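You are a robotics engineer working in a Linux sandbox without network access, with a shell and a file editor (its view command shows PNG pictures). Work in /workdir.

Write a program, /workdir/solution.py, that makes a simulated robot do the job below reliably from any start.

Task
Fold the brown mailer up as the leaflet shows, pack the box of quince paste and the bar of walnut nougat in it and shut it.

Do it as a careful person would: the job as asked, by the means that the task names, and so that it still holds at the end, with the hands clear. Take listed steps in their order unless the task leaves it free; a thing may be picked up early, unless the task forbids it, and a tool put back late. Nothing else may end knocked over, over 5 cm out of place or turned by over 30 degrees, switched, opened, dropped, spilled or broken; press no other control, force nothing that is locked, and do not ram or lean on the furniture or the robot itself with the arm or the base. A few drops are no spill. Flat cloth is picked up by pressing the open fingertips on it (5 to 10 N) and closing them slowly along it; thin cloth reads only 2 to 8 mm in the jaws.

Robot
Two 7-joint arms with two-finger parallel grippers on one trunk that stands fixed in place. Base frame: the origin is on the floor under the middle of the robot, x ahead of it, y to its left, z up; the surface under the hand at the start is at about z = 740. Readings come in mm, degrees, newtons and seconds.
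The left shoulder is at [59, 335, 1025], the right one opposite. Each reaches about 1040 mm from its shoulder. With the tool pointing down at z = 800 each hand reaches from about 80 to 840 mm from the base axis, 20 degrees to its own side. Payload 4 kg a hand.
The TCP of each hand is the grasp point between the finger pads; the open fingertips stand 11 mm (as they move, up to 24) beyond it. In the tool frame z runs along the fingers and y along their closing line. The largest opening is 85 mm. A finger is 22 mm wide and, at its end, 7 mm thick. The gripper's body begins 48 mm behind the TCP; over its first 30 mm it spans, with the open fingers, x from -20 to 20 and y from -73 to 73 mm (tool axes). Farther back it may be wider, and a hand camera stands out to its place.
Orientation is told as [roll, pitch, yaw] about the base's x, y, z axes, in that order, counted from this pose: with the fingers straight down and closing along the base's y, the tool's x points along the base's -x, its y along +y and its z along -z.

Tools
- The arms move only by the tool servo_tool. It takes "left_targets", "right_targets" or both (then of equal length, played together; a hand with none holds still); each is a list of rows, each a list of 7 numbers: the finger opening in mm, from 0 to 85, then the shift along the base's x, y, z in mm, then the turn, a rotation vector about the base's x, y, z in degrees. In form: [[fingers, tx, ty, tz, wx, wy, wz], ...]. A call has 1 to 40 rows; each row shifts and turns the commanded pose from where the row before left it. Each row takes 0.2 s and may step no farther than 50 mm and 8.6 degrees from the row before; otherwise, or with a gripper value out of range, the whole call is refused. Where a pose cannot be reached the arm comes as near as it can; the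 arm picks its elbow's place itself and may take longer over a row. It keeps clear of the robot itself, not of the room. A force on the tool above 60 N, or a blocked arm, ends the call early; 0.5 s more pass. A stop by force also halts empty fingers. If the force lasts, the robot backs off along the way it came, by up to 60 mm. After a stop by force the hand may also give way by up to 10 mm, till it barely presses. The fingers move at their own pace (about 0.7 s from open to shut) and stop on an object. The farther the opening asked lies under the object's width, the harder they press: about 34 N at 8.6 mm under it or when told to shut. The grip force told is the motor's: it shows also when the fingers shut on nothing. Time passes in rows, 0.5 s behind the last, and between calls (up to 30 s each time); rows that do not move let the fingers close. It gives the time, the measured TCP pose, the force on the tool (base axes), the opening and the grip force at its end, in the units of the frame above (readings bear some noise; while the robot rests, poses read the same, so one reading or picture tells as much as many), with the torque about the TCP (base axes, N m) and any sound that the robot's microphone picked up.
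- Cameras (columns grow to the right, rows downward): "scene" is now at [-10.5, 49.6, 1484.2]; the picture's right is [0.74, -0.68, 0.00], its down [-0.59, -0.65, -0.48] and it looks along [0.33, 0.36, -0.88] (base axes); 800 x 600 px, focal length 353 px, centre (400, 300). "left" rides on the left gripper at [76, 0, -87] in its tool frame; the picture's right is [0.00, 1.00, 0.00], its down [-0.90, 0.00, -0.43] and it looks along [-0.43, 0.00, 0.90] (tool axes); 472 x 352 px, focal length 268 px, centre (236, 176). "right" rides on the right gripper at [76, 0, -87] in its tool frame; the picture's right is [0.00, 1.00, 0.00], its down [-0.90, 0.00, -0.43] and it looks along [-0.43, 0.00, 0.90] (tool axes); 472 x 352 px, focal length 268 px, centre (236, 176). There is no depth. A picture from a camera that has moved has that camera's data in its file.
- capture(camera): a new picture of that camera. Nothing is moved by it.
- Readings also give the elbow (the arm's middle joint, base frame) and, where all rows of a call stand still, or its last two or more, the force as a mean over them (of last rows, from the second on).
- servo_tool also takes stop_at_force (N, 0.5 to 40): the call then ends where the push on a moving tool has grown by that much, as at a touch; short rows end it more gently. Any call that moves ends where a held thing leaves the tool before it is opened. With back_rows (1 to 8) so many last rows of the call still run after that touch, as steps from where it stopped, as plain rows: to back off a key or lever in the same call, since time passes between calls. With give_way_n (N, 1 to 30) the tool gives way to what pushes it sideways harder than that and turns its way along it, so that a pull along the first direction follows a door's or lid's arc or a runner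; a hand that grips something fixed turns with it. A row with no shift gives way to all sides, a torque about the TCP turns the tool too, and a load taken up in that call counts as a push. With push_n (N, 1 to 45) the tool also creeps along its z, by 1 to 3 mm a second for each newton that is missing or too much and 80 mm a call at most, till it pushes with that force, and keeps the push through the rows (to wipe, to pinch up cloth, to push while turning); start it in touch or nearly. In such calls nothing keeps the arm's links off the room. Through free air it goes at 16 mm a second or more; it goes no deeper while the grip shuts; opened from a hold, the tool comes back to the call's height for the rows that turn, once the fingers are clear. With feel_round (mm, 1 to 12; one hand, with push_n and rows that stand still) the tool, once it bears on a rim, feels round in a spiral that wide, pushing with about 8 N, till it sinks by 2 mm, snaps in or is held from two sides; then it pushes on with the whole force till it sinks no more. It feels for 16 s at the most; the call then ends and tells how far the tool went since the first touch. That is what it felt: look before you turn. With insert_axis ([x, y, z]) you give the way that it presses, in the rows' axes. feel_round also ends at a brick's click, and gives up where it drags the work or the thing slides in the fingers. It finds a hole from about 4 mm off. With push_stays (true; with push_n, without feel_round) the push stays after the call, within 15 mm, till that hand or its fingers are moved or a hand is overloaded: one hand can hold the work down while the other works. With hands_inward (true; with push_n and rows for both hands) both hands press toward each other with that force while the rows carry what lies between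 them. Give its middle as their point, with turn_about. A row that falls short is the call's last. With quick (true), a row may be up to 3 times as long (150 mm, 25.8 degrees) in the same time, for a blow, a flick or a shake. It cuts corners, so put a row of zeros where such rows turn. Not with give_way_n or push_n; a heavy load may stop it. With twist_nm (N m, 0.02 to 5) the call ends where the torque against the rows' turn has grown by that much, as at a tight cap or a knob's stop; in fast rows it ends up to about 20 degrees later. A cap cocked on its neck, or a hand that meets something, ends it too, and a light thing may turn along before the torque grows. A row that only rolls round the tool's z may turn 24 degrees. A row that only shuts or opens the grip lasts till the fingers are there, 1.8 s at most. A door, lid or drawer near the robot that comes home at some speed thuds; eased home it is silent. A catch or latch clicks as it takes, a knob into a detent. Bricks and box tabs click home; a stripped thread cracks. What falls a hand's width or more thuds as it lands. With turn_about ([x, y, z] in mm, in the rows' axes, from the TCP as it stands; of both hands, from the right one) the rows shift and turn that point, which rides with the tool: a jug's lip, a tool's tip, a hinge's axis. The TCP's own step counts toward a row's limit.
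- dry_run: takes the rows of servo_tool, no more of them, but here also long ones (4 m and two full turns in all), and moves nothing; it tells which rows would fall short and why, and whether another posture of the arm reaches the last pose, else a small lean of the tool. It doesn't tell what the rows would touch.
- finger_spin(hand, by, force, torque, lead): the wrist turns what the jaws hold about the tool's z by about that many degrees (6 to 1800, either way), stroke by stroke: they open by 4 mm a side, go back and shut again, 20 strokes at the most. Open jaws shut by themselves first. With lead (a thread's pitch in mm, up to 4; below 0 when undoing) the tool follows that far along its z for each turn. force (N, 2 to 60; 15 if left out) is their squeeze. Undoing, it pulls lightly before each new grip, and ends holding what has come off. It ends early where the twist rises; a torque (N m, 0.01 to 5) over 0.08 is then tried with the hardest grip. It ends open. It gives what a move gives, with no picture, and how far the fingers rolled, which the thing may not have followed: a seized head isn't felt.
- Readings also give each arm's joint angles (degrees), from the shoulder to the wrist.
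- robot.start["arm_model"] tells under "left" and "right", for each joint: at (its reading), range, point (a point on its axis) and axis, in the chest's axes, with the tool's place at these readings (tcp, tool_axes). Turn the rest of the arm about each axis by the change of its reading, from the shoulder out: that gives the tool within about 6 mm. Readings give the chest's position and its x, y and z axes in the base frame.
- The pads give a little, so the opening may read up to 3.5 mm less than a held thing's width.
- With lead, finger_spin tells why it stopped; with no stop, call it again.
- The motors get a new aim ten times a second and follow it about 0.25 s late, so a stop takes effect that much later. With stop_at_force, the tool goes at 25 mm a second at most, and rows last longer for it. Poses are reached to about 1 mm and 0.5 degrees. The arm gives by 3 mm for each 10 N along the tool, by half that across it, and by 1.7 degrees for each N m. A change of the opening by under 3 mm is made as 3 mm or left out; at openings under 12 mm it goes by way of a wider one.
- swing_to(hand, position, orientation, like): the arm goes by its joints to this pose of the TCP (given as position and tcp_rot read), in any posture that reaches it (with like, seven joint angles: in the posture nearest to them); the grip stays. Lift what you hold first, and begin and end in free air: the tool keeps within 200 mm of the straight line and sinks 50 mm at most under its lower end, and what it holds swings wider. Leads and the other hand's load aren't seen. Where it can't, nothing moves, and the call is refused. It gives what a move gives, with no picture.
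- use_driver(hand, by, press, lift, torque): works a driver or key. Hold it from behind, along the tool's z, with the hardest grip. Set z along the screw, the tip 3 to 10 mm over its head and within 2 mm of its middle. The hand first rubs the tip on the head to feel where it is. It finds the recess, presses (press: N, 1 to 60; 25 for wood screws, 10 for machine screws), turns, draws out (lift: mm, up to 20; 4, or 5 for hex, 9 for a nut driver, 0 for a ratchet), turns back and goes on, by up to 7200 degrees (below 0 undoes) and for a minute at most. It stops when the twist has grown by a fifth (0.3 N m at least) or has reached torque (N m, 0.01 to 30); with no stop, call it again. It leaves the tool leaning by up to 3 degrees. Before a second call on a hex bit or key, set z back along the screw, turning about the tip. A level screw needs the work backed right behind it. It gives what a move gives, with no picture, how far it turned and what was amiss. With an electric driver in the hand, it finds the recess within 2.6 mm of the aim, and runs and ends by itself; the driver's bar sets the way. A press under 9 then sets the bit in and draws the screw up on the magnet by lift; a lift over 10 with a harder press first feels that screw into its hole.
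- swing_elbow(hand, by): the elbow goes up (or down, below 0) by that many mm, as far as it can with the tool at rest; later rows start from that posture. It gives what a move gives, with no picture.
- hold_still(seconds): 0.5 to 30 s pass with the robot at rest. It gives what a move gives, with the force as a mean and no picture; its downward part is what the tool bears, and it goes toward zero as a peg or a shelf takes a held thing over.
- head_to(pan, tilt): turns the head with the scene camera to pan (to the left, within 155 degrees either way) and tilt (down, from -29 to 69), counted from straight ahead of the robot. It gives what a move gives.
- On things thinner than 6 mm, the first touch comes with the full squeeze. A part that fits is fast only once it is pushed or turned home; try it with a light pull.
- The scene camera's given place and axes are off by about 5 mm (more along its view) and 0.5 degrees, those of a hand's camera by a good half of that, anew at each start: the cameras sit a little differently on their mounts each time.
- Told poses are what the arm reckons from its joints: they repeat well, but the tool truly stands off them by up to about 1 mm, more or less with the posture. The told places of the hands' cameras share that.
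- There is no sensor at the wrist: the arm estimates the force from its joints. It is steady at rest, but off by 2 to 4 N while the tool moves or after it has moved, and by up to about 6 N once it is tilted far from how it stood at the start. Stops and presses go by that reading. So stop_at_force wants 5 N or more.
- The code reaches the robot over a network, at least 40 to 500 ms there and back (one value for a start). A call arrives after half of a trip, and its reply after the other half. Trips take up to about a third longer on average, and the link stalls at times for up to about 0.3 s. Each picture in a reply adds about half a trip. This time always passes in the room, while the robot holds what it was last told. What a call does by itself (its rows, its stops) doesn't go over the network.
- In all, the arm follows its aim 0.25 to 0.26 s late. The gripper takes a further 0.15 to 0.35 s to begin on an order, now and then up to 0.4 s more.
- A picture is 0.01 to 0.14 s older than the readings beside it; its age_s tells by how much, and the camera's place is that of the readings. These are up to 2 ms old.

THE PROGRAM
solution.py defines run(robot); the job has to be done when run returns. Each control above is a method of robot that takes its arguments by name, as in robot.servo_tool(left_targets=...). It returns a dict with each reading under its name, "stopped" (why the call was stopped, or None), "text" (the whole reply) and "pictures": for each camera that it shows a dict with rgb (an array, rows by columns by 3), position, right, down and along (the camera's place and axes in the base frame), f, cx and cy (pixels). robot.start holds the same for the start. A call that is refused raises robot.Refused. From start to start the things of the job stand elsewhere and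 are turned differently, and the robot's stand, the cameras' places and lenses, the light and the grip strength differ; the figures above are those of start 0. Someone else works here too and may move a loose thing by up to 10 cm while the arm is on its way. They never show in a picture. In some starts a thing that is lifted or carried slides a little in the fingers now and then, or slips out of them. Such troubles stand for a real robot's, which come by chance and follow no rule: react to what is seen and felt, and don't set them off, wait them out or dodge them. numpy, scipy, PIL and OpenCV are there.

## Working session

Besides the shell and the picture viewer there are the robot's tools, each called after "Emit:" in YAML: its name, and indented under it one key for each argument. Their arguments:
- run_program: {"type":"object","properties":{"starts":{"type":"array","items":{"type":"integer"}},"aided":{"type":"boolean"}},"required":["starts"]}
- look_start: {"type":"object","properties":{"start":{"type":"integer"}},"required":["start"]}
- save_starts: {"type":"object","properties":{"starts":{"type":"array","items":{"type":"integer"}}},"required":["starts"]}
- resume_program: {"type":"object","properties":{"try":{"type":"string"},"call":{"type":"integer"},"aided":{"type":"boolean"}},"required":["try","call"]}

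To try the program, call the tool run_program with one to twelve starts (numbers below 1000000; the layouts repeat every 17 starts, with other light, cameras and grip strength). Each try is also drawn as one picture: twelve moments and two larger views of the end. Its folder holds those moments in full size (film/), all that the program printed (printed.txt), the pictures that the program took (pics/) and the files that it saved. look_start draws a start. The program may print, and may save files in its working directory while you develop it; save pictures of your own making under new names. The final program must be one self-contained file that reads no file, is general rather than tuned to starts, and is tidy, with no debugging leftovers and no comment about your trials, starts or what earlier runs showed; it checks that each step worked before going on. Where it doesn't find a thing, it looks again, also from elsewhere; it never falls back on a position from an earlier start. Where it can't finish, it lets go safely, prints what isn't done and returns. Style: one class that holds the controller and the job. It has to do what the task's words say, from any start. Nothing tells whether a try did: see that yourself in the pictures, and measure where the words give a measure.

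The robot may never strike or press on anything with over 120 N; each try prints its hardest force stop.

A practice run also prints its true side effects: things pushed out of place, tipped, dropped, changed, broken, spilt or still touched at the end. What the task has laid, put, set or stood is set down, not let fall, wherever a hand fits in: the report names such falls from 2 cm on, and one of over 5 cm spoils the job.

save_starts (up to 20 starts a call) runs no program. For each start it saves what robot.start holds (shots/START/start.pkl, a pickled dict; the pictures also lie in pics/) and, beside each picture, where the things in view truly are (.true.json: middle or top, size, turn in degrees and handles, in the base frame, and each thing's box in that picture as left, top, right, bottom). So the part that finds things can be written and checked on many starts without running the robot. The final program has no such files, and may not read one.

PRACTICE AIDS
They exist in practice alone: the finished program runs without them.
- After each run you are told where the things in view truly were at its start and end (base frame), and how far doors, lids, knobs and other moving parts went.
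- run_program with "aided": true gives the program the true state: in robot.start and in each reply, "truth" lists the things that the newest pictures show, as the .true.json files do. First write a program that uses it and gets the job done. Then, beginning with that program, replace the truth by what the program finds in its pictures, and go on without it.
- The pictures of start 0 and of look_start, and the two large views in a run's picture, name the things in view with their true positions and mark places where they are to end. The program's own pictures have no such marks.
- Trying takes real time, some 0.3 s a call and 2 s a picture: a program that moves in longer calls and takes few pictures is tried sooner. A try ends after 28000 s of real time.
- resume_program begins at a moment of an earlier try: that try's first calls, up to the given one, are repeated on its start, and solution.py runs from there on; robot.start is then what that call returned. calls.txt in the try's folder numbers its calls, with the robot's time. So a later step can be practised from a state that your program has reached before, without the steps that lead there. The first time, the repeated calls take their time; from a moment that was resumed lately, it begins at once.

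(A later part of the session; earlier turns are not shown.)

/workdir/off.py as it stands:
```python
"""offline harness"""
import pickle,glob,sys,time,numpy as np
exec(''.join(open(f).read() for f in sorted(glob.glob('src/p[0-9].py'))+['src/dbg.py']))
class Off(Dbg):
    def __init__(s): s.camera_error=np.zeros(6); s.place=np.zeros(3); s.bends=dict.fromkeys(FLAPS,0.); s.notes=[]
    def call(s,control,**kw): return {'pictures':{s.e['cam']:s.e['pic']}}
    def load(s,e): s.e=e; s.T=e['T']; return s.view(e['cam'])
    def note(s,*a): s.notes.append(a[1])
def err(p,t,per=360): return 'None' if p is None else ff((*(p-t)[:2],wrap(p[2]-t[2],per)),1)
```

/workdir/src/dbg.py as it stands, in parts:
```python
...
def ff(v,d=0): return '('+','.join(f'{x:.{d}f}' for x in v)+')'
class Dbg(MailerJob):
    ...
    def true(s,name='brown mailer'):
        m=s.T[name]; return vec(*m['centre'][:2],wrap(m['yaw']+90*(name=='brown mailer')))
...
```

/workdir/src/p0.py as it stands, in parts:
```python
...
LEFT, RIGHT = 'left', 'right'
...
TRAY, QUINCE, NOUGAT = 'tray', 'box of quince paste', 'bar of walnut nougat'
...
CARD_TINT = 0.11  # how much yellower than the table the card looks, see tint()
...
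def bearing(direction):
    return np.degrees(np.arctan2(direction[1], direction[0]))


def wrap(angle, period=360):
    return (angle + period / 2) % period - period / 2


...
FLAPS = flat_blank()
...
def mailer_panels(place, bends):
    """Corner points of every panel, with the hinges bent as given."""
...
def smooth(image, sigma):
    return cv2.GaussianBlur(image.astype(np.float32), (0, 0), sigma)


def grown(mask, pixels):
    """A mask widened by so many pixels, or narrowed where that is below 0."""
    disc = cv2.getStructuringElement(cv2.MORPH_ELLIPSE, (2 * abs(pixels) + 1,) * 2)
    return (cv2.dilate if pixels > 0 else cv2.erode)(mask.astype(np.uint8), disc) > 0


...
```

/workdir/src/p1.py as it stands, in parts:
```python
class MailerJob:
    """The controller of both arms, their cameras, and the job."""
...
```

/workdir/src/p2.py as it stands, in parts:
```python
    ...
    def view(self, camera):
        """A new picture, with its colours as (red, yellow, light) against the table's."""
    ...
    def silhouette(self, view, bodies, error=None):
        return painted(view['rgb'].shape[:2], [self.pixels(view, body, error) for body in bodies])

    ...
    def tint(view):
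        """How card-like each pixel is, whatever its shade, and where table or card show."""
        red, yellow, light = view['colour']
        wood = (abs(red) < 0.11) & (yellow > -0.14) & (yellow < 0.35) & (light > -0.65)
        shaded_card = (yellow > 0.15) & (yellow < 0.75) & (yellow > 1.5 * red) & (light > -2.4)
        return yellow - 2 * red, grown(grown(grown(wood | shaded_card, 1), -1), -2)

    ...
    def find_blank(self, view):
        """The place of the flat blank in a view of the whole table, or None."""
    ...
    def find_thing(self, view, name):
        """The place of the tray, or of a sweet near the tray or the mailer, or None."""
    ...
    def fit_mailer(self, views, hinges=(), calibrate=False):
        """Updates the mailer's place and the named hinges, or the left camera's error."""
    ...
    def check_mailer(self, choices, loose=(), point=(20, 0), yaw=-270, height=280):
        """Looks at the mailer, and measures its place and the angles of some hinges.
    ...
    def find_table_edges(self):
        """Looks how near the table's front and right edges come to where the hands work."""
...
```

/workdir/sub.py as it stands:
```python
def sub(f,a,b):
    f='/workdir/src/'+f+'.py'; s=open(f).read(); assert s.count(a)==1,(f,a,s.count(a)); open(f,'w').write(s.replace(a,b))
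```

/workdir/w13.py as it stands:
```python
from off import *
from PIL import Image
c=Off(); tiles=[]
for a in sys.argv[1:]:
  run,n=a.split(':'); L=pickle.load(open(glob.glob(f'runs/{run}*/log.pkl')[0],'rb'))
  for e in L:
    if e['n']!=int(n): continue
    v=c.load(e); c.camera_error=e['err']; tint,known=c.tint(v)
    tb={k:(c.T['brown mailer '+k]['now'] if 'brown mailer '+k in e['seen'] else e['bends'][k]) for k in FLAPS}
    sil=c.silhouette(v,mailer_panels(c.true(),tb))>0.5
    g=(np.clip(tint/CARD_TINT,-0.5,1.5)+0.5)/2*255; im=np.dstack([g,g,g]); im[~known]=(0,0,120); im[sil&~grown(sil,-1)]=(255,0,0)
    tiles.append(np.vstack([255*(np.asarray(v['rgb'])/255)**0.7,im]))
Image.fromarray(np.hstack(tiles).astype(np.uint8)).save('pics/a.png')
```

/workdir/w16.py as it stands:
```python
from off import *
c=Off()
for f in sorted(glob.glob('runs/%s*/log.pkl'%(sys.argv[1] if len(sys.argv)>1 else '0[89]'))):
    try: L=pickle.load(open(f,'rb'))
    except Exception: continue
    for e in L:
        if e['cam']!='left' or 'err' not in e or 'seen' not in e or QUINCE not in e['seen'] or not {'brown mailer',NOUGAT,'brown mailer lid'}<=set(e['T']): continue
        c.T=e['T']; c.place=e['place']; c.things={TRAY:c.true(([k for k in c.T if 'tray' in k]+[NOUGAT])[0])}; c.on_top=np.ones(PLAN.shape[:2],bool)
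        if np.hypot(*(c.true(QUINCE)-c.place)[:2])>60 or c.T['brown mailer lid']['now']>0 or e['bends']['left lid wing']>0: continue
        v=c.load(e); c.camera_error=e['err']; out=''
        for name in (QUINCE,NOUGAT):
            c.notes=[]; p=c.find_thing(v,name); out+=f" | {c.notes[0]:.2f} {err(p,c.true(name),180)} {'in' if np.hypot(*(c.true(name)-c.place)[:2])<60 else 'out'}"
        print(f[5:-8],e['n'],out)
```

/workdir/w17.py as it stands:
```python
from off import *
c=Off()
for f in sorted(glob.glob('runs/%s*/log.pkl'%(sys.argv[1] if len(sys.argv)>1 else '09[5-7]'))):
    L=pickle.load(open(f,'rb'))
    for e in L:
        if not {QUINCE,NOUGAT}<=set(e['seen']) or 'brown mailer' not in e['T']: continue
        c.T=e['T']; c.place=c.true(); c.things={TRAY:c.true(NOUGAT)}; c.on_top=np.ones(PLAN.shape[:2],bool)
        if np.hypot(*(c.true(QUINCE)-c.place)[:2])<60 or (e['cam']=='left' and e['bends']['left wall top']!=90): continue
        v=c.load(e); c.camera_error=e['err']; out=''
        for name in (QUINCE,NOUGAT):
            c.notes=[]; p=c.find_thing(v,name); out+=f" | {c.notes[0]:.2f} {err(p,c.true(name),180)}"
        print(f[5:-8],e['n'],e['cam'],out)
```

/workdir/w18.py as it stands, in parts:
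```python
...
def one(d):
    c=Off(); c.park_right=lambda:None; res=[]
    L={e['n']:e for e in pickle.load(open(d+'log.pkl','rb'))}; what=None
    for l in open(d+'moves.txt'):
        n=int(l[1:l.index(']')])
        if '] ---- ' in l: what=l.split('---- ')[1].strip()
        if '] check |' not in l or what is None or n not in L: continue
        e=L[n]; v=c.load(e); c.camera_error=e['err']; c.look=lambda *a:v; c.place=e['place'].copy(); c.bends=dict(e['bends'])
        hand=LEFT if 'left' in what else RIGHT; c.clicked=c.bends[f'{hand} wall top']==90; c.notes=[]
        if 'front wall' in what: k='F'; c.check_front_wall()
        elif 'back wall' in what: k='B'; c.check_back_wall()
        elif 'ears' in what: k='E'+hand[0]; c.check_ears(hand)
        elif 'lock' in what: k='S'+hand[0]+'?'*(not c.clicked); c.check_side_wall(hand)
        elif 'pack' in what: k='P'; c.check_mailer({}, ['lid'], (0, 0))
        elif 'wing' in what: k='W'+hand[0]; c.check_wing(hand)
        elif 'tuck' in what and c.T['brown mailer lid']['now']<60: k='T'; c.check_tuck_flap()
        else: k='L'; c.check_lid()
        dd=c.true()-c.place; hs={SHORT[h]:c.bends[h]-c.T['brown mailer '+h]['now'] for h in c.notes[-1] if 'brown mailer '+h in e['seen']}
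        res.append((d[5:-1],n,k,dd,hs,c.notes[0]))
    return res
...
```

View /workdir/pics/a.png

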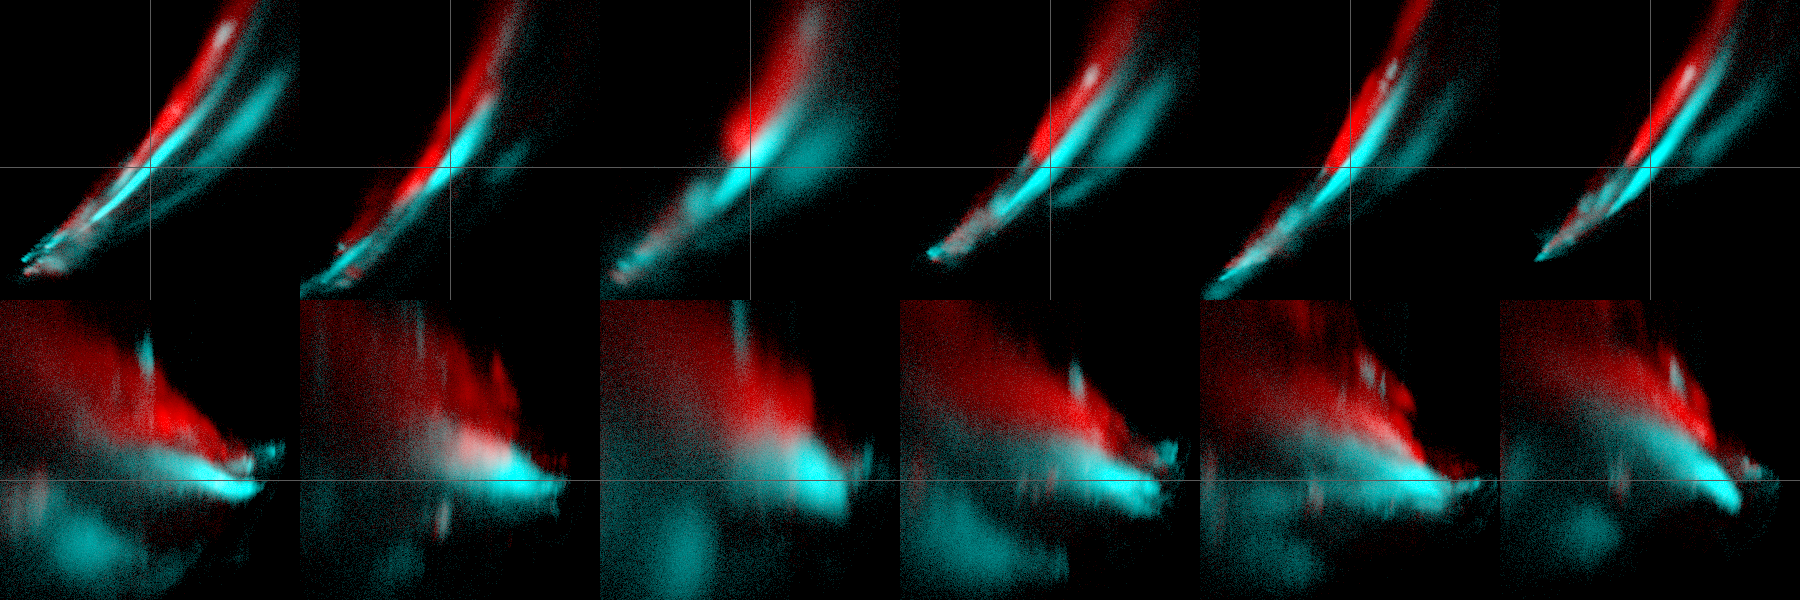

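```bash
cd /workdir && cat > w20.py <<'P'
"""dataset of views with true silhouettes"""
from off import *
import collections
c=Off(); D=collections.defaultdict(dict)
for f in sorted(glob.glob('runs/*/log.pkl')):
    try: L=pickle.load(open(f,'rb'))
    except Exception: continue
    st=int(f.split('start')[1].split('/')[0])
    for e in L:
        if not isinstance(e,dict) or 'seen' not in e or e['cam']!='left' or 'brown mailer' not in e['seen'] or 'err' not in e: continue
        tb={k:(e['T']['brown mailer '+k]['now'] if 'brown mailer '+k in e['seen'] else e['bends'].get(k,0)) for k in FLAPS}
        key=(tuple(round(x/45) for x in tb.values()),round(bearing(e['pic']['right'])/90))
        v=c.load(e); c.camera_error=e['err']; sil=c.silhouette(v,mailer_panels(c.true(),tb))>0.5
        if sil[60:260,100:372].sum()>6000: D[st][key]=(f[5:-8]+':'+str(e['n']),np.asarray(v['rgb'],np.uint8),sil)
D={k:list(v.values()) for k,v in D.items()}; pickle.dump(D,open('/tmp/views.pkl','wb')); print({k:len(v) for k,v in D.items()})
P
python w20.py
cat > w21.py <<'P'
from off import *
D=pickle.load(open('/tmp/views.pkl','rb'))
for st,V in sorted(D.items()):
    rows=[]
    for name,rgb,sil in V:
        R,G,B=np.log(smooth(rgb,0.8)+2).transpose(2,0,1); r,y=R-G,G-B
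        wood=(r>0.15)&(r<0.45)&(y<0.75); wood&=G>np.percentile(G[wood],90)-0.35; t=wood&~grown(sil,6); k=grown(sil,-6)&(r>0.12)&(G>np.median(G[t])-0.5)
        f=np.zeros_like(sil); f[235:290,105:145]=f[235:290,335:370]=1; f&=r<0.12
        w=(r<0.09)&(G>3.5)&(r>-0.1)
        rows.append([np.median(a[m]) for m in (t,k,f,w) for a in (r,y,G)])
    m=np.nanmedian(rows,0); print(st,'table',ff(m[:3],2),'card',ff(m[3:6],2),'finger',ff(m[6:9],2),'grey',ff(m[9:],2))
P
python w21.py 2>/dev/null
```

```text
{17: 1, 22: 3, 25: 3, 37: 3, 45: 15, 1: 11, 4: 22, 3: 16, 0: 13, 2: 15, 5: 17, 8: 23}
0 table (0.29,0.34,4.67) card (0.29,0.45,4.41) finger (0.09,0.10,4.33) grey (0.06,0.07,4.42)
1 table (0.32,0.46,4.68) card (0.29,0.50,4.49) finger (0.07,0.09,4.27) grey (0.07,0.10,4.43)
2 table (0.28,0.32,4.95) card (0.29,0.44,4.71) finger (0.11,0.12,4.54) grey (0.07,0.08,4.10)
3 table (0.27,0.36,4.76) card (0.27,0.43,4.58) finger (0.10,0.10,4.06) grey (0.06,0.06,4.53)
4 table (0.26,0.30,4.92) card (0.26,0.42,4.71) finger (0.11,0.12,4.30) grey (0.05,0.05,4.05)
5 table (0.32,0.40,4.65) card (0.28,0.42,4.43) finger (0.10,0.06,4.08) grey (0.04,0.03,4.44)
8 table (0.25,0.26,4.95) card (0.30,0.43,4.67) finger (0.07,0.02,4.82) grey (0.07,0.03,3.96)
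17 table (0.25,0.26,4.95) card (0.27,0.39,4.73) finger (0.01,-0.03,4.16) grey (0.06,0.05,4.82)
22 table (0.29,0.37,4.72) card (0.27,0.45,4.55) finger (0.05,0.02,3.32) grey (0.06,0.07,4.88)
25 table (0.31,0.35,4.75) card (0.28,0.42,4.61) finger (0.07,0.05,4.51) grey (0.08,0.07,4.75)
37 table (0.29,0.33,4.93) card (0.28,0.44,4.82) finger (0.06,0.05,5.12) grey (0.06,0.06,5.05)
45 table (0.29,0.36,4.81) card (0.29,0.45,4.56) finger (0.10,0.10,4.30) grey (0.05,0.04,4.04)
```

```bash
cd /workdir && cat > w22.py <<'P'
from off import *
from PIL import Image
D=pickle.load(open('/tmp/views.pkl','rb'))
def prep(rgb):
    P=smooth(rgb,0.8)+2; R,G,B=np.log(P).transpose(2,0,1); col=np.array([R-G,G-B,G])
    wood=(col[0]>0.15)&(col[0]<0.45)&(col[1]<0.75); wood&=G>np.percentile(G[wood],90)-0.35
    t=col[1]-2*col[0]; wood&=t<np.percentile(t[wood],50); ref=np.median(col[:,wood],axis=1)
    return P,col-ref[:,None,None],ref
def hue(P,g=1,w=(1,1,1)):
    R,G,B=((P/w)**g).transpose(2,0,1); return (G-B)/np.maximum(R-B,0.1*G)
M={'tint':lambda P,c:(c[1]-2*c[0])/.11,'t1.5':lambda P,c:(c[1]-1.5*c[0])/.11,'quad':lambda P,c:(c[1]-1.7*c[0]-3*c[0]**2)/.11/np.clip(1+c[0]/.22,.3,3),
   'hue':lambda P,c:hue(P)/.055,'hue2.2':lambda P,c:hue(P,2.2)/.047,'hue1.5':lambda P,c:hue(P,1.5)/.052,'hue3':lambda P,c:hue(P,3)/.038}
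if __name__=='__main__':
  print(list(M)); tot=[]
  for st,V in sorted(D.items()):
    E=[]
    for name,rgb,sil in V:
        P,col,ref=prep(rgb); _,known=MailerJob.tint({'colour':col}); t=known&grown(sil,45)&~grown(sil,4); k=known&grown(sil,-4)&~grown(sil,-30); row=[]
        for f in M.values():
            x=f(P,col); x=np.clip(x-np.median(x[known&~sil]),-1,2); x=smooth(x*known,2)/(smooth(known,2)+1e-6); m=np.median(x[k])
            row.append((((x[t]>m/2).mean()+(x[k]<m/2).mean())*100,m))
        E.append(row)
    E=np.array(E); tot.append(E[...,0].mean(0)); print(st,' | '.join(f'{a:4.1f} {b:4.1f} c{m:.2f}' for a,b,m in zip(E[...,0].mean(0),E[...,0].max(0),E[...,1].mean(0))))
  print(np.mean(tot,0).round(1))
P
python w22.py
```

```text
['tint', 't1.5', 'quad', 'hue', 'hue2.2', 'hue1.5', 'hue3']
0  5.3 13.0 c0.93 |  2.8  7.2 c0.96 |  5.6 10.7 c0.95 |  6.0 10.7 c0.93 | 23.8 63.1 c0.78 | 13.7 26.5 c0.87 | 36.2 89.3 c0.73
1  2.2  8.2 c1.11 |  2.5  8.0 c0.94 |  2.4  9.5 c1.15 |  3.5 15.4 c0.96 | 15.9 32.6 c1.12 |  9.6 28.2 c1.02 | 20.5 35.4 c1.35
2  6.9 15.6 c0.84 |  3.5  7.3 c0.94 |  9.4 17.0 c0.83 |  9.9 16.3 c0.86 | 38.4 80.7 c0.60 | 24.1 41.2 c0.76 | 57.4 106.2 c0.43
3  0.8  4.2 c0.93 |  1.0  6.0 c0.93 |  1.4  6.0 c0.93 |  2.7 13.6 c0.91 | 20.2 50.8 c0.83 |  9.9 29.4 c0.88 | 33.4 75.9 c0.81
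4  5.0 32.3 c0.95 |  3.9 30.7 c1.04 |  5.2 32.9 c0.91 |  5.2 31.9 c1.03 | 28.8 47.0 c0.80 | 15.4 35.8 c0.96 | 48.1 103.0 c0.62
5  1.9  8.3 c0.92 |  5.3 23.0 c0.77 |  2.7  8.9 c0.92 |  3.9 13.1 c0.83 | 19.7 39.7 c0.94 | 12.2 28.5 c0.87 | 23.8 46.5 c1.10
8 19.5 94.2 c0.51 |  9.9 92.0 c0.71 | 17.9 94.6 c0.54 | 13.0 94.1 c0.74 | 53.5 130.0 c0.36 | 26.3 104.1 c0.61 | 87.2 150.8 c0.06
17  6.1  6.1 c0.77 |  5.8  5.8 c0.82 |  1.6  1.6 c0.81 |  4.1  4.1 c1.10 |  3.3  3.3 c0.97 |  1.6  1.6 c1.06 | 10.0 10.0 c0.92
22  1.2  2.5 c1.03 |  1.8  2.3 c0.93 |  1.1  2.7 c1.08 |  1.2  2.7 c1.06 |  1.6  3.1 c1.18 |  1.4  2.9 c1.11 |  3.6  5.0 c1.32
25  0.1  0.2 c0.96 |  0.3  0.7 c0.81 |  0.1  0.1 c1.01 |  0.1  0.2 c0.98 |  0.2  0.4 c1.12 |  0.1  0.2 c1.02 |  0.6  1.4 c1.34
37  1.1  1.4 c0.93 |  1.5  3.3 c0.89 |  0.8  1.0 c0.97 |  1.1  1.3 c1.01 |  1.1  1.4 c0.95 |  0.8  1.1 c0.99 |  6.4  7.9 c0.99
45  2.3  5.6 c0.94 |  1.1  2.7 c0.91 |  2.1  4.7 c0.97 |  2.6  5.5 c0.95 | 15.5 33.1 c0.89 |  8.3 26.7 c0.93 | 26.7 48.9 c0.90
[ 4.4  3.3  4.2  4.4 18.5 10.3 29.5]
```

```bash
cd /workdir && python - <<'P'
import re
s=open('w22.py').read()
a=s.index("M={"); b=s.index("if __name__")
s=s[:a]+'''def lg(P,o=0,p=0):
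    R,G,B=np.log(P).transpose(2,0,1); return (G-B+o)/np.maximum(R-B+o+p,0.1)
def fitted(P,c,deg=2):
    r,y,l=c; _,known=MailerJob.tint({'colour':c}); x=y-1.7*r
    A=np.dstack([r**0,r,r*r*5,l*0.1][:deg+1]); res=x
    for _ in range(5):
        u=known&(abs(smooth(res*known,2)+0.015)<0.04); a=A[u]; f=np.linalg.solve(a.T@a+np.eye(deg+1)*0.3,a.T@x[u]); res=x-A@f
    return res/.11
M={'t1.5':lambda P,c:(c[1]-1.5*c[0])/.11,'t1.7':lambda P,c:(c[1]-1.7*c[0])/.11,'t2-l':lambda P,c:(c[1]-2*c[0]-0.08*c[2])/.11,'t2-l+':lambda P,c:(c[1]-2*c[0]-0.2*np.clip(c[2],-0.1,1))/.11,
   'hue.5':lambda P,c:hue(P,.5)/.06,'log':lambda P,c:lg(P)/.07,'fit':fitted}
'''+s[b:].replace("        P,col,ref=prep","        if name in('097_start8:279','097_start8:291'): continue\n        P,col,ref=prep")
open('w22.py','w').write(s)
P
python w22.py
```

```text
['t1.5', 't1.7', 't2-l', 't2-l+', 'hue.5', 'log', 'fit']
0  2.8  7.2 c0.96 |  4.0  9.5 c0.95 |  4.7 12.7 c1.15 |  4.8 12.6 c1.12 |  3.0  6.4 c0.96 |  2.3  7.2 c0.90 |  2.1  7.7 c0.96
1  2.5  8.0 c0.94 |  2.2  8.0 c1.01 |  2.1  8.0 c1.26 |  2.2  8.2 c1.28 |  2.3  9.0 c0.88 |  2.3  8.0 c0.74 |  2.0  8.0 c1.12
2  3.5  7.3 c0.94 |  5.4 12.1 c0.89 |  6.5 13.3 c1.07 |  6.0 13.7 c1.06 |  3.4  6.5 c0.92 |  4.7 11.0 c0.92 |  2.2  6.8 c0.94
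3  1.0  6.0 c0.93 |  0.7  4.5 c0.93 |  0.8  5.7 c1.13 |  0.6  4.3 c1.12 |  0.7  4.7 c0.91 |  1.3  6.8 c0.84 |  0.8  5.5 c0.93
4  3.9 30.7 c1.04 |  4.4 30.3 c1.01 |  4.8 29.1 c1.15 |  4.7 30.9 c1.12 |  3.9 30.0 c1.07 |  5.8 31.0 c1.04 |  4.7 31.8 c0.97
5  5.3 23.0 c0.77 |  2.2 10.3 c0.83 |  2.4  9.0 c1.08 |  1.8  7.9 c1.11 |  2.6 12.0 c0.78 |  9.1 32.1 c0.66 |  2.3  7.9 c0.83
8  5.8 13.4 c0.72 |  7.9 12.9 c0.65 |  9.7 19.6 c0.77 |  9.6 20.3 c0.76 |  4.8 10.3 c0.86 |  6.9 13.7 c0.87 |  5.3 10.6 c0.72
17  5.8  5.8 c0.82 |  4.9  4.9 c0.80 |  8.7  8.7 c0.88 |  6.2  6.2 c0.97 |  6.0  6.0 c1.09 |  7.5  7.5 c1.02 |  5.2  5.2 c0.83
22  1.8  2.3 c0.93 |  1.2  2.6 c0.97 |  1.2  2.5 c1.14 |  1.4  2.5 c1.19 |  1.2  2.5 c0.97 |  2.1  2.6 c0.84 |  1.2  2.5 c0.99
25  0.3  0.7 c0.81 |  0.1  0.3 c0.88 |  0.1  0.2 c1.01 |  0.1  0.2 c1.06 |  0.1  0.1 c0.89 |  1.1  3.0 c0.74 |  0.1  0.3 c0.90
37  1.5  3.3 c0.89 |  1.1  1.5 c0.91 |  1.4  2.0 c1.00 |  1.1  1.5 c1.08 |  1.0  1.7 c0.97 |  2.6  5.9 c0.87 |  1.1  1.5 c0.91
45  1.1  2.7 c0.91 |  1.8  4.6 c0.93 |  2.3  5.7 c1.12 |  2.3  5.4 c1.13 |  1.5  3.5 c0.93 |  0.9  2.7 c0.84 |  1.4  2.9 c0.93
[2.9 3.  3.7 3.4 2.5 3.9 2.4]
```

```bash
cd /workdir && python - <<'P'
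from sub import sub
sub('p2','''        """A new picture, with its colours as (red, yellow, light) against the table's."""
''','''        """A new picture, with its colours as (red, yellow, light, hue) against the table's."""
''')
sub('p2','''        red, green, blue = np.log(smooth(view['rgb'], 0.8) + 2).transpose(2, 0, 1)
        colour = np.array([red - green, green - blue, green])
        wood = (colour[0] > 0.15) & (colour[0] < 0.45) & (colour[1] < 0.75)
        if wood.mean() < 0.01:
            raise RuntimeError(f'the {camera} camera shows no table')
        wood &= green > np.percentile(green[wood], 90) - 0.35
        tint = colour[1] - 2 * colour[0]
        wood &= tint < np.percentile(tint[wood], 50)
''','''        r, g, b = smooth(view['rgb'], 0.8).transpose(2, 0, 1) + 2
        hue = (g ** 0.5 - b ** 0.5) / np.maximum(r ** 0.5 - b ** 0.5, 0.3)
        colour = np.array([np.log(r / g), np.log(g / b), np.log(g), hue])
        wood = (colour[0] > 0.15) & (colour[0] < 0.45) & (colour[1] < 0.75)
        if wood.mean() < 0.01:
            raise RuntimeError(f'the {camera} camera shows no table')
        wood &= g > 0.7 * np.percentile(g[wood], 90)
        wood &= hue < np.percentile(hue[wood], 60)
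''')
sub('p2','''        red, yellow, light = view['colour']
        wood = (abs''','''        red, yellow, light, hue = view['colour']
        wood = (abs''')
sub('p2','''        return yellow - 2 * red, grown''','''        return hue, grown''')
sub('p2','''        red, yellow, light = view['colour']
        orange''','''        red, yellow, light, _ = view['colour']
        orange''')
sub('p2','''        red, yellow, light = view['colour']
        floor''','''        red, yellow, light, _ = view['colour']
        floor''')
sub('p0','CARD_TINT = 0.11 ','CARD_TINT = 0.06 ')
P
export OMP_NUM_THREADS=1; python w18.py 09[5-9]; python w13.py 099_start8:321 099_start8:354 099_start8:370 099_start8:413
```

```text
F 10 mean (-0.1,-0.6,-0.2) sd (0.6,0.9,0.4) max (1.0,2.6,1.0) F+1/4 lfe-3/9 bare0.02
B 10 mean (-0.1,-1.2,-0.2) sd (1.0,1.3,0.5) max (1.7,3.4,0.8) B+0/8 L-1/21 F+2/8 T-2/4 bare0.04
El 9 mean (-0.4,-1.2,-0.4) sd (0.3,1.4,0.5) max (0.8,3.5,1.0) lbe+1/4 lfe-4/7 F+2/8 B+0/1 L+1/4 bare0.06
Er 9 mean (-0.2,1.7,0.1) sd (0.4,0.4,0.4) max (0.7,2.4,0.7) rbe-0/2 rfe-4/6 F+2/5 B-0/1 L+1/3 bare0.03
Sr 9 mean (0.3,1.0,0.2) sd (0.7,0.5,0.5) max (1.2,1.7,0.8) L-5/7 T+3/5 bare0.06
Sl 9 mean (-0.5,1.0,0.4) sd (1.3,1.1,0.7) max (2.2,2.2,1.7) L-3/5 T+1/4 bare0.05
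P 19 mean (-0.7,1.5,0.2) sd (1.2,0.5,0.6) max (3.3,2.4,1.5) L-2/3 bare0.05
Wl 7 mean (0.7,-0.6,-0.2) sd (1.0,1.1,0.7) max (2.7,2.4,1.1) lW-0/1 L-2/5 T+2/9 bare0.30
Wr 9 mean (2.4,-2.6,-1.5) sd (9.0,6.5,3.0) max (27.6,19.6,9.1) rW-1/38 L-30/137 T-12/50 bare0.37
T 8 mean (-0.8,1.0,-0.1) sd (1.0,0.5,0.5) max (2.2,2.2,0.8) T+0/17 L+0/5 bare0.07
L 14 mean (-0.1,-0.1,-0.1) sd (0.8,0.5,0.7) max (1.9,1.0,1.5) L-0/4 T-1/34 bare0.05
Sl? 3 mean (-60.3,4.7,8.0) sd (40.7,12.7,7.8) max (92.4,21.6,18.1) lO+16/25 L-6/19 lI+23/53 bare0.21
   095_start4 325 Wl (1.5,-0.1,-0.5) {'lW': 0, 'L': -1, 'T': 4} 0.18
   096_start3 364 Wl (0.7,1.1,-0.4) {'lW': -1, 'L': -1, 'T': 4} 0.16
   096_start4 326 Wl (0.3,-0.1,-1.1) {'lW': 0, 'L': -2, 'T': 5} 0.17
   097_start0 349 Wl (-0.4,-1.9,-0.6) {'lW': 0, 'L': -1, 'T': 5} 0.13
   097_start2 345 Wl (-0.6,-0.6,-0.7) {'lW': 0, 'L': -1, 'T': 4} 0.13
   097_start8 279 Sl? (-92.4,-9.0,18.1) {'L': -19, 'lI': -35} 0.21
   097_start8 291 Sl? (-85.5,21.6,6.8) {'lO': 25, 'L': 9, 'lI': 52} 0.03
   099_start5 352 Wr (1.8,1.4,-1.2) {'rW': 0, 'L': -5, 'T': -15} 0.12
   099_start8 354 Wl (2.7,-2.4,0.4) {'lW': -1, 'L': -2, 'T': 4} 0.30
   099_start8 370 Wr (27.6,-5.1,-0.0) {'rW': 1, 'L': -25, 'T': -50} 0.34
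   099_start8 382 Wr (-1.8,-19.6,-3.9) {'rW': 38, 'L': -104, 'T': -34} 0.37
   099_start8 413 Wr (-3.3,-4.9,-9.1) {'rW': 0, 'L': -137, 'T': -25} 0.07
```

View /workdir/pics/a.png

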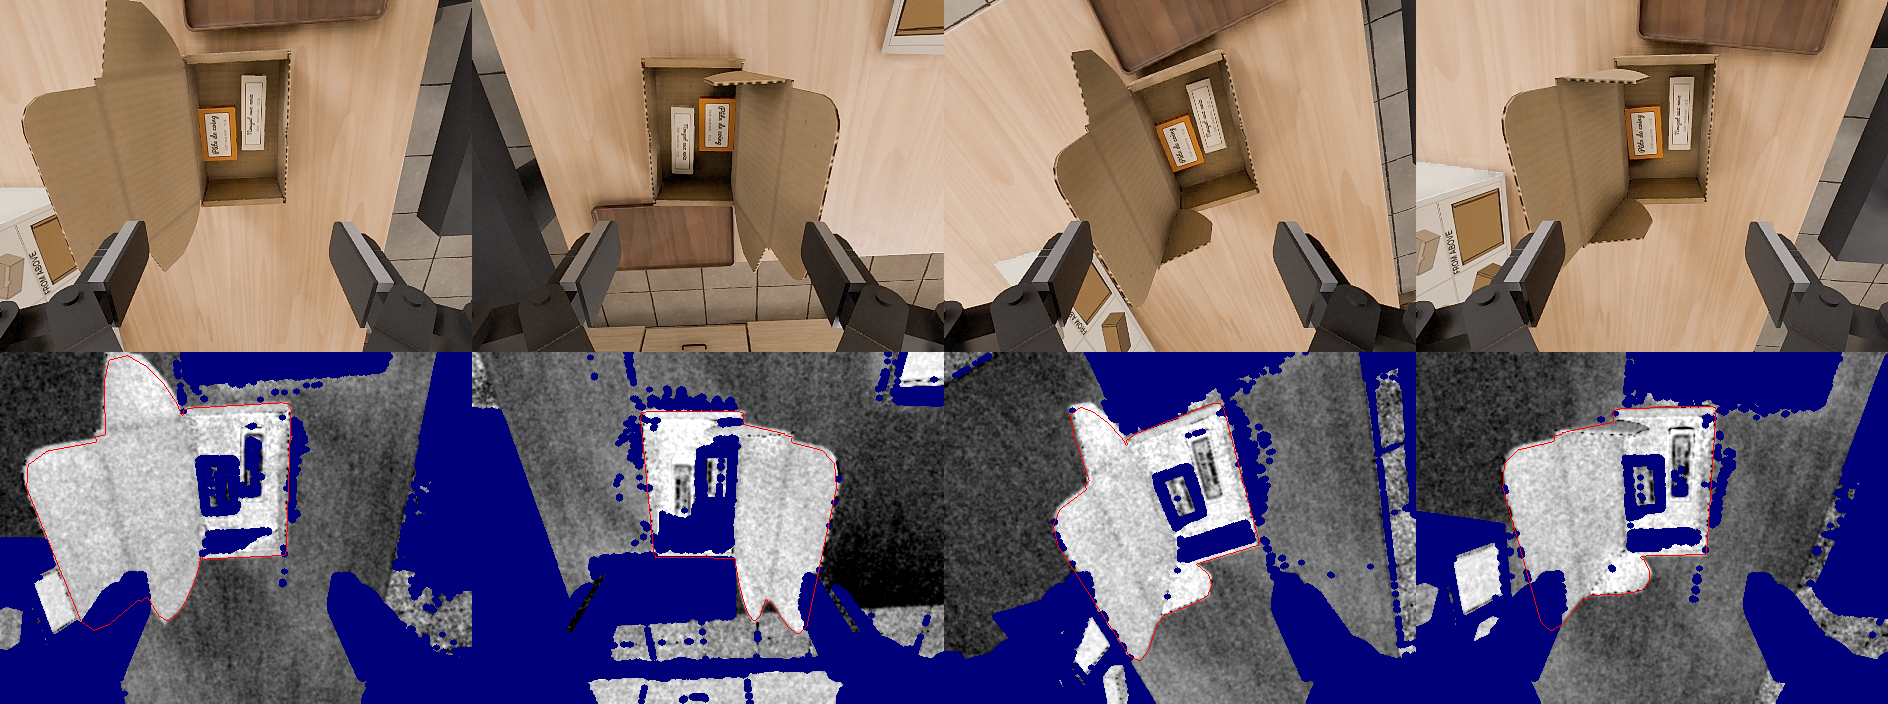

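```bash
cd /workdir && python - <<'P'
from sub import sub
sub('p2','wood &= hue < np.percentile(hue[wood], 60)','wood &= abs(hue - np.percentile(hue[wood], 40)) < CARD_TINT / 3')
sub('p5','''        self.check_mailer({wing: (0, 20, 45, 93 if self.bends[wing] > 82 else 66)},
                          ['lid', 'tuck flap'], (20, 0), -90 if hand == LEFT else -270, 290)''','''        self.check_mailer({wing: (0, 20, 45, 93 if self.bends[wing] > 82 else 66), **OPEN_LID},
                          ['tuck flap'], (20, 0), -90 if hand == LEFT else -270, 290)''')
sub('p5',"self.check_mailer({}, ['lid'], (0, 0))","self.check_mailer(OPEN_LID, point=(0, 0))")
sub('p4',"self.check_mailer({'lid': range(-45, 0, 8)},","self.check_mailer(OPEN_LID,")
sub('p4',"'lid': range(-45, 0, 8),","**OPEN_LID,")
sub('p0','''WORK_AREA =''','''OPEN_LID = {'lid': range(-45, 0, 8)}  # the angles at which it may come to rest
WORK_AREA =''')
P
sed -i "s/c.check_mailer({}, \['lid'\], (0, 0))/c.check_mailer(OPEN_LID, point=(0, 0))/" w18.py
export OMP_NUM_THREADS=1; python w18.py 09[5-9]; python w16.py 09[6-9] | awk '{print $4,$8}' | tr '\n' ';'; echo; python w17.py 09[79] | awk '{print $5,$8}' | tr '\n' ';'; echo; cat w11.py
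```

```text
F 10 mean (4.6,45.9,0.6) sd (270.9,139.3,17.1) max (456.0,311.9,30.7) F-17/81 lfe+2/27 bare0.90
B 10 mean (42.5,12.9,4.4) sd (127.9,42.9,13.6) max (426.0,141.4,45.2) B-4/44 L+4/45 F+2/7 T-2/4 bare0.20
El 9 mean (-74.6,175.0,-9.8) sd (242.4,209.1,13.1) max (423.6,480.2,33.7) lbe-12/99 lfe-34/101 F+5/9 B+3/9 L+2/5 bare0.85
Er 9 mean (-0.2,1.7,0.1) sd (0.4,0.4,0.4) max (0.8,2.4,0.7) rbe-0/2 rfe-4/6 F+2/5 B-0/1 L+1/3 bare0.03
Sr 9 mean (0.3,1.0,0.2) sd (0.7,0.5,0.5) max (1.2,1.7,0.9) L-5/7 T+3/5 bare0.06
Sl 9 mean (-0.5,1.0,0.3) sd (1.3,1.0,0.7) max (2.1,2.2,1.6) L-3/5 T+1/4 bare0.07
P 19 mean (-0.7,1.4,0.2) sd (1.0,0.6,0.6) max (3.2,2.3,1.5) L-2/3 bare0.07
Wl 7 mean (0.0,-0.6,-0.2) sd (0.8,1.2,1.1) max (1.3,2.8,2.2) lW-0/1 L-2/16 T+0/6 bare0.07
Wr 9 mean (-0.2,1.2,0.7) sd (1.4,0.7,1.0) max (2.6,2.3,2.4) rW-0/1 L+1/5 T-1/13 bare0.43
T 8 mean (-0.9,1.0,-0.1) sd (0.9,0.5,0.4) max (2.0,2.2,0.6) T+0/16 L+0/5 bare0.07
L 14 mean (-0.1,-0.1,-0.1) sd (0.8,0.6,0.6) max (1.7,1.1,1.5) L-0/4 T-1/35 bare0.07
Sl? 3 mean (-62.4,4.5,8.1) sd (42.2,11.0,8.1) max (97.0,19.2,18.6) lO+16/25 L-5/16 lI+37/53 bare0.24
   095_start4 124 El (-337.3,464.2,-23.4) {'lbe': -3, 'lfe': -51, 'F': 9, 'B': 8, 'L': 5} 0.34
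   096_start3 139 B (426.0,141.4,45.2) {'B': -44, 'L': 45, 'F': 3, 'T': -1} 0.20
   096_start3 160 El (423.6,215.3,-1.6) {'lbe': -99, 'lfe': -101, 'F': 7, 'B': 7, 'L': 2} 0.85
   097_start0 82 F (-410.9,203.8,26.2) {'F': -8, 'lfe': -2} 0.64
   097_start0 146 El (-375.1,420.3,-26.9) {'lbe': -3, 'lfe': -80, 'F': 8, 'B': 9, 'L': 2} 0.42
   097_start2 86 F (-422.7,165.1,30.7) {'F': -8, 'lfe': -2} 0.86
   097_start2 141 El (-380.7,480.2,-33.7) {'lbe': -4, 'lfe': -51, 'F': 8, 'B': 9, 'L': -1} 0.63
   097_start8 80 F (456.0,311.9,-30.3) {'F': -79, 'lfe': 16} 0.90
   097_start8 279 Sl? (-97.0,-7.3,18.6) {'L': -16, 'lI': 5} 0.24
   097_start8 291 Sl? (-87.3,19.2,6.9) {'lO': 25, 'L': 10, 'lI': 52} 0.05
   099_start5 322 Wl (1.3,-0.0,2.2) {'lW': 0, 'L': -16, 'T': -6} 0.07
   099_start8 87 F (422.8,-221.7,-19.2) {'F': -81, 'lfe': 27} 0.81
   099_start8 382 Wr (1.6,2.3,2.1) {'rW': -1, 'L': 3, 'T': -13} 0.43
   099_start8 413 Wr (-2.6,-0.2,2.4) {'rW': -1, 'L': 5, 'T': -13} 0.05
1.37 0.53;1.31 0.90;0.68 0.90;1.38 0.96;1.35 0.48;0.73 0.91;0.29 0.90;1.33 0.92;1.37 0.60;0.63 0.90;0.27 0.90;1.36 0.91;1.38 0.53;1.29 0.90;0.36 0.90;1.38 0.95;1.39 0.55;0.27 0.89;1.20 0.89;0.27 0.89;1.35 0.92;0.27 0.89;0.27 0.94;1.37 0.91;1.34 0.93;0.27 0.90;0.27 0.94;1.38 0.89;1.35 0.92;0.27 0.91;0.28 0.95;1.38 0.90;1.33 0.93;0.27 0.91;0.27 0.94;1.38 0.55;1.41 0.91;0.27 0.89;1.36 0.94;1.33 0.51;1.36 0.90;0.34 0.91;1.38 0.89;
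1.17 0.93;0.27 0.46;1.38 0.90;1.38 0.90;1.39 0.90;1.38 0.90;1.41 0.83;0.92 0.80;0.27 0.49;1.34 0.89;1.37 0.89;1.37 0.89;1.37 0.90;1.38 0.91;1.26 0.94;0.27 0.55;1.39 0.95;1.36 0.89;1.35 0.89;1.35 0.89;1.43 0.91;0.96 0.91;1.27 0.93;0.27 0.55;1.39 0.95;1.36 0.91;1.35 0.91;1.35 0.91;1.41 0.91;0.98 0.91;0.27 0.61;1.29 0.89;1.36 0.88;1.35 0.88;1.35 0.88;1.38 0.91;
from off import *
c=Off()
for run,i in (('087',1),('084_start1',6),('084_start45',7),('074_start37',-3),('074_start25',-3),('074_start22',-3)):
    e=pickle.load(open(glob.glob(f'runs/{run}*/log.pkl')[0],'rb'))[i]; v=c.load(e)
    x, y = PLAN[0, :, 0], PLAN[:, 0, 1]
    col=np.array([c.on_plan(v,p) for p in v['colour']])
    prof=np.median(col[:,:,abs(x-450)<80],2)
    print(run,e['n'],' '.join(f'{yy}:{ff(prof[:,np.argmin(abs(y-yy))],2)}' for yy in (-160,-120,-100,-60,-20)))
```

```bash
cd /workdir && python - <<'P'
from sub import sub
sub('p2','''        if wood.mean() < 0.01:''','''        wood &= self.silhouette(view, mailer_panels(self.place, self.bends)) == 0
        if wood.mean() < 0.01:''')
sub('p2','''        wood &= g > 0.7 * np.percentile(g[wood], 90)
        wood &= abs(hue - np.percentile(hue[wood], 40)) < CARD_TINT / 3''','''        wood &= g > 0.65 * np.percentile(g[wood], 90)
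        wood &= hue < np.percentile(hue[wood], 20) + CARD_TINT / 2''')
P
sed -i "s/    def load(s,e): s.e=e; s.T=e\['T'\]; return/    def load(s,e): s.e=e; s.T=e['T']; s.place=e.get('place',np.zeros(3)).copy(); s.bends=dict(e.get('bends',dict.fromkeys(FLAPS,0.))); s.camera_error=e.get('err',np.zeros(6)); return/" off.py
cat > w23.py <<'P'
"""blank, tray in scene views and first hand views; edges"""
from off import *
from multiprocessing import Pool
import json,os
cv2.setNumThreads(1)
def one(f):
    c=Off(); L=pickle.load(open(f,'rb')); out=f[5:-8]; worst=np.zeros(3); sc=[]
    if not L or not isinstance(L[0],dict) or 'seen' not in L[0] or L[0]['cam']!='scene': return ''
    for i,e in enumerate(L):
        if e['bends']['front wall']>1 or 'brown mailer' not in e['seen']: continue
        v=c.load(e); c.notes=[]
        if e['cam']=='scene':
            p=c.find_blank(v); t=c.find_thing(v,TRAY); k=[k for k in c.T if 'tray' in k]
            if p is not None: c.place=p; c.fit_mailer([v])
            out+=f" scene {c.notes[0]:.2f} {err(c.place,c.true())} tray {c.notes[1]:.2f} {err(t,c.true(k[0]),180) if k else ''}"
        elif abs(e['pic']['right'][0])>0.9:
            if i==2:
                c.look=lambda *a:v; c.find_table_edges(); out+=f' edges {c.front_edge:.0f} {c.right_edge:.0f}'
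                continue
            p=c.find_blank(v); sc.append(c.notes[0])
            if p is not None: c.place=p; c.fit_mailer([v]); d=c.place-c.true(); d[2]=wrap(d[2]); worst=np.maximum(worst,abs(d))
    return out+f' hand min score {min(sc,default=0):.2f} worst {ff(worst,1)}\n'
if __name__=='__main__':
    F={f.split('_')[1]:f for a in sys.argv[1:] for f in sorted(glob.glob(f'runs/{a}*/log.pkl')) if os.path.getsize(f)>3e6 and '[1]' in open(f[:-7]+'moves.txt').read(40)}
    print(''.join(Pool(2).map(one,F.values(),1)))
P
export OMP_NUM_THREADS=1; python w18.py 09[5-9]; python w23.py 07 08 09
```

```text
F 10 mean (-0.1,-0.6,-0.1) sd (0.5,0.9,0.4) max (1.0,2.7,1.0) F+1/3 lfe-3/9 bare0.01
B 10 mean (-0.1,-1.2,-0.2) sd (0.9,1.3,0.5) max (1.5,3.4,0.8) B-0/8 L-0/21 F+2/8 T-2/5 bare0.04
El 9 mean (-0.4,-1.1,-0.4) sd (0.3,1.4,0.5) max (0.7,3.4,1.0) lbe+1/4 lfe-4/7 F+2/8 B+0/1 L+1/4 bare0.04
Er 9 mean (-0.2,1.8,0.1) sd (0.4,0.4,0.4) max (0.7,2.3,0.7) rbe-0/2 rfe-4/6 F+2/5 B-0/1 L+1/3 bare0.02
Sr 9 mean (0.3,1.0,0.2) sd (0.7,0.5,0.5) max (1.2,1.7,0.9) L-5/7 T+3/5 bare0.06
Sl 9 mean (-0.5,1.0,0.3) sd (1.3,1.0,0.7) max (2.0,2.2,1.7) L-3/5 T+1/4 bare0.07
P 19 mean (-0.7,1.4,0.2) sd (1.1,0.6,0.6) max (3.3,2.3,1.5) L-2/3 bare0.07
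Wl 7 mean (0.0,-0.6,-0.2) sd (0.8,1.2,1.1) max (1.2,2.7,2.2) lW-0/1 L-2/16 T+0/6 bare0.06
Wr 9 mean (-0.2,1.2,0.6) sd (1.3,0.6,1.0) max (2.5,2.3,2.4) rW-0/1 L+1/5 T-1/13 bare0.44
T 8 mean (-0.9,1.0,-0.1) sd (0.9,0.5,0.4) max (1.9,2.2,0.6) T+0/16 L+0/5 bare0.07
L 14 mean (-0.1,-0.1,-0.1) sd (0.8,0.5,0.7) max (1.8,1.0,1.5) L-0/4 T-1/35 bare0.07
Sl? 3 mean (-60.3,3.6,8.2) sd (40.7,12.4,8.2) max (92.9,19.7,18.8) lO+16/25 L-6/19 lI+37/53 bare0.24
   097_start8 279 Sl? (-92.9,-10.5,18.8) {'L': -19, 'lI': 5} 0.24
   097_start8 291 Sl? (-85.1,19.7,6.8) {'lO': 25, 'L': 9, 'lI': 52} 0.04
   099_start5 322 Wl (1.2,0.0,2.2) {'lW': 0, 'L': -16, 'T': -6} 0.06
   099_start8 382 Wr (1.5,2.3,2.1) {'rW': -1, 'L': 3, 'T': -13} 0.44
   099_start8 413 Wr (-2.5,-0.2,2.4) {'rW': -1, 'L': 5, 'T': -13} 0.05Traceback (most recent call last):
  File "/workdir/w23.py", line 24, in <module>
    F={f.split('_')[1]:f for a in sys.argv[1:] for f in sorted(glob.glob(f'runs/{a}*/log.pkl')) if os.path.getsize(f)>3e6 and '[1]' in open(f[:-7]+'moves.txt').read(40)}
                                                                                                                                       ~~~~^^^^^^^^^^^^^^^^^^^^
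FileNotFoundError: [Errno 2] No such file or directory: 'runs/074_start22/moves.txt'
```

```bash
cd /workdir && sed -i "s/and '\[1\]' in open(f\[:-7\]+'moves.txt').read(40)/and not 'STATE= b' in open(f[:-7]+'solution.py').read()/" w23.py; export OMP_NUM_THREADS=1; python w23.py 07 08 09; python w13.py 099_start5:322 099_start5:352 099_start8:413 097_start0:125
```

```text
074_start22 scene 0.69 (-2.4,1.0,0.4) tray 1.52 (-4.2,4.0,89.9) hand min score 0.13 worst (1.7,2.0,0.1)
074_start25 scene 0.80 (14.4,1.6,-0.4) tray 1.16 (627.9,-66.0,87.6) hand min score 0.04 worst (2.6,2.6,0.3)
074_start37 scene 0.67 (-11.3,0.3,-0.2) tray 1.36  hand min score 0.15 worst (0.0,0.0,0.0)
084_start45 scene 0.83 (-0.7,8.7,-0.4) tray 1.42 (-3.8,7.5,89.7) hand min score 0.75 worst (2.6,3.7,0.9)
091_start1 scene 0.79 (-5.0,0.6,0.0) tray 1.50 (-6.8,0.2,90.0) edges 254 -798 scene 0.66 (-4.9,1.3,-0.1) tray 1.35 (-10.2,-2.3,-89.2) scene 0.67 (-5.3,1.3,-0.2) tray 1.37 (-10.4,-2.3,-89.0) scene 0.65 (-5.1,1.5,-0.3) tray 1.37 (-9.8,-2.5,-88.3) scene 0.38 (0.5,-0.7,0.3) tray 1.35 (-10.1,-0.1,-89.6) scene 0.39 (0.5,-0.7,0.3) tray 1.36 (-10.8,-0.5,-89.9) scene 0.38 (0.5,-0.7,0.3) tray 1.36 (-10.6,0.2,-90.0) hand min score 0.36 worst (4.8,4.2,0.0)
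096_start4 scene 0.75 (8.9,6.6,-0.5) tray 1.45 (1.6,0.6,89.3) edges 246 -74 hand min score 0.89 worst (2.4,2.1,0.8)
096_start3 scene 0.73 (-2.9,2.5,-0.2) tray 1.33  edges 302 -74 hand min score 0.80 worst (3.7,2.2,0.8)
097_start0 scene 0.88 (1.0,5.7,0.0) tray 1.47  edges 254 -22 hand min score 0.85 worst (4.7,2.3,0.5)
097_start2 scene 0.76 (-0.4,-5.2,-0.6) tray 1.42  edges 250 -26 hand min score 0.70 worst (4.2,4.4,0.5)
099_start5 scene 0.77 (-0.6,-8.5,-0.1) tray 1.47 (-6.3,-5.3,89.5) edges 206 -798 hand min score 0.72 worst (6.2,2.0,0.6)
099_start8 scene 0.72 (8.5,-2.0,0.2) tray 1.36 (7.1,-4.0,-89.6) edges 250 -30 hand min score 0.79 worst (2.3,6.4,0.7)
```

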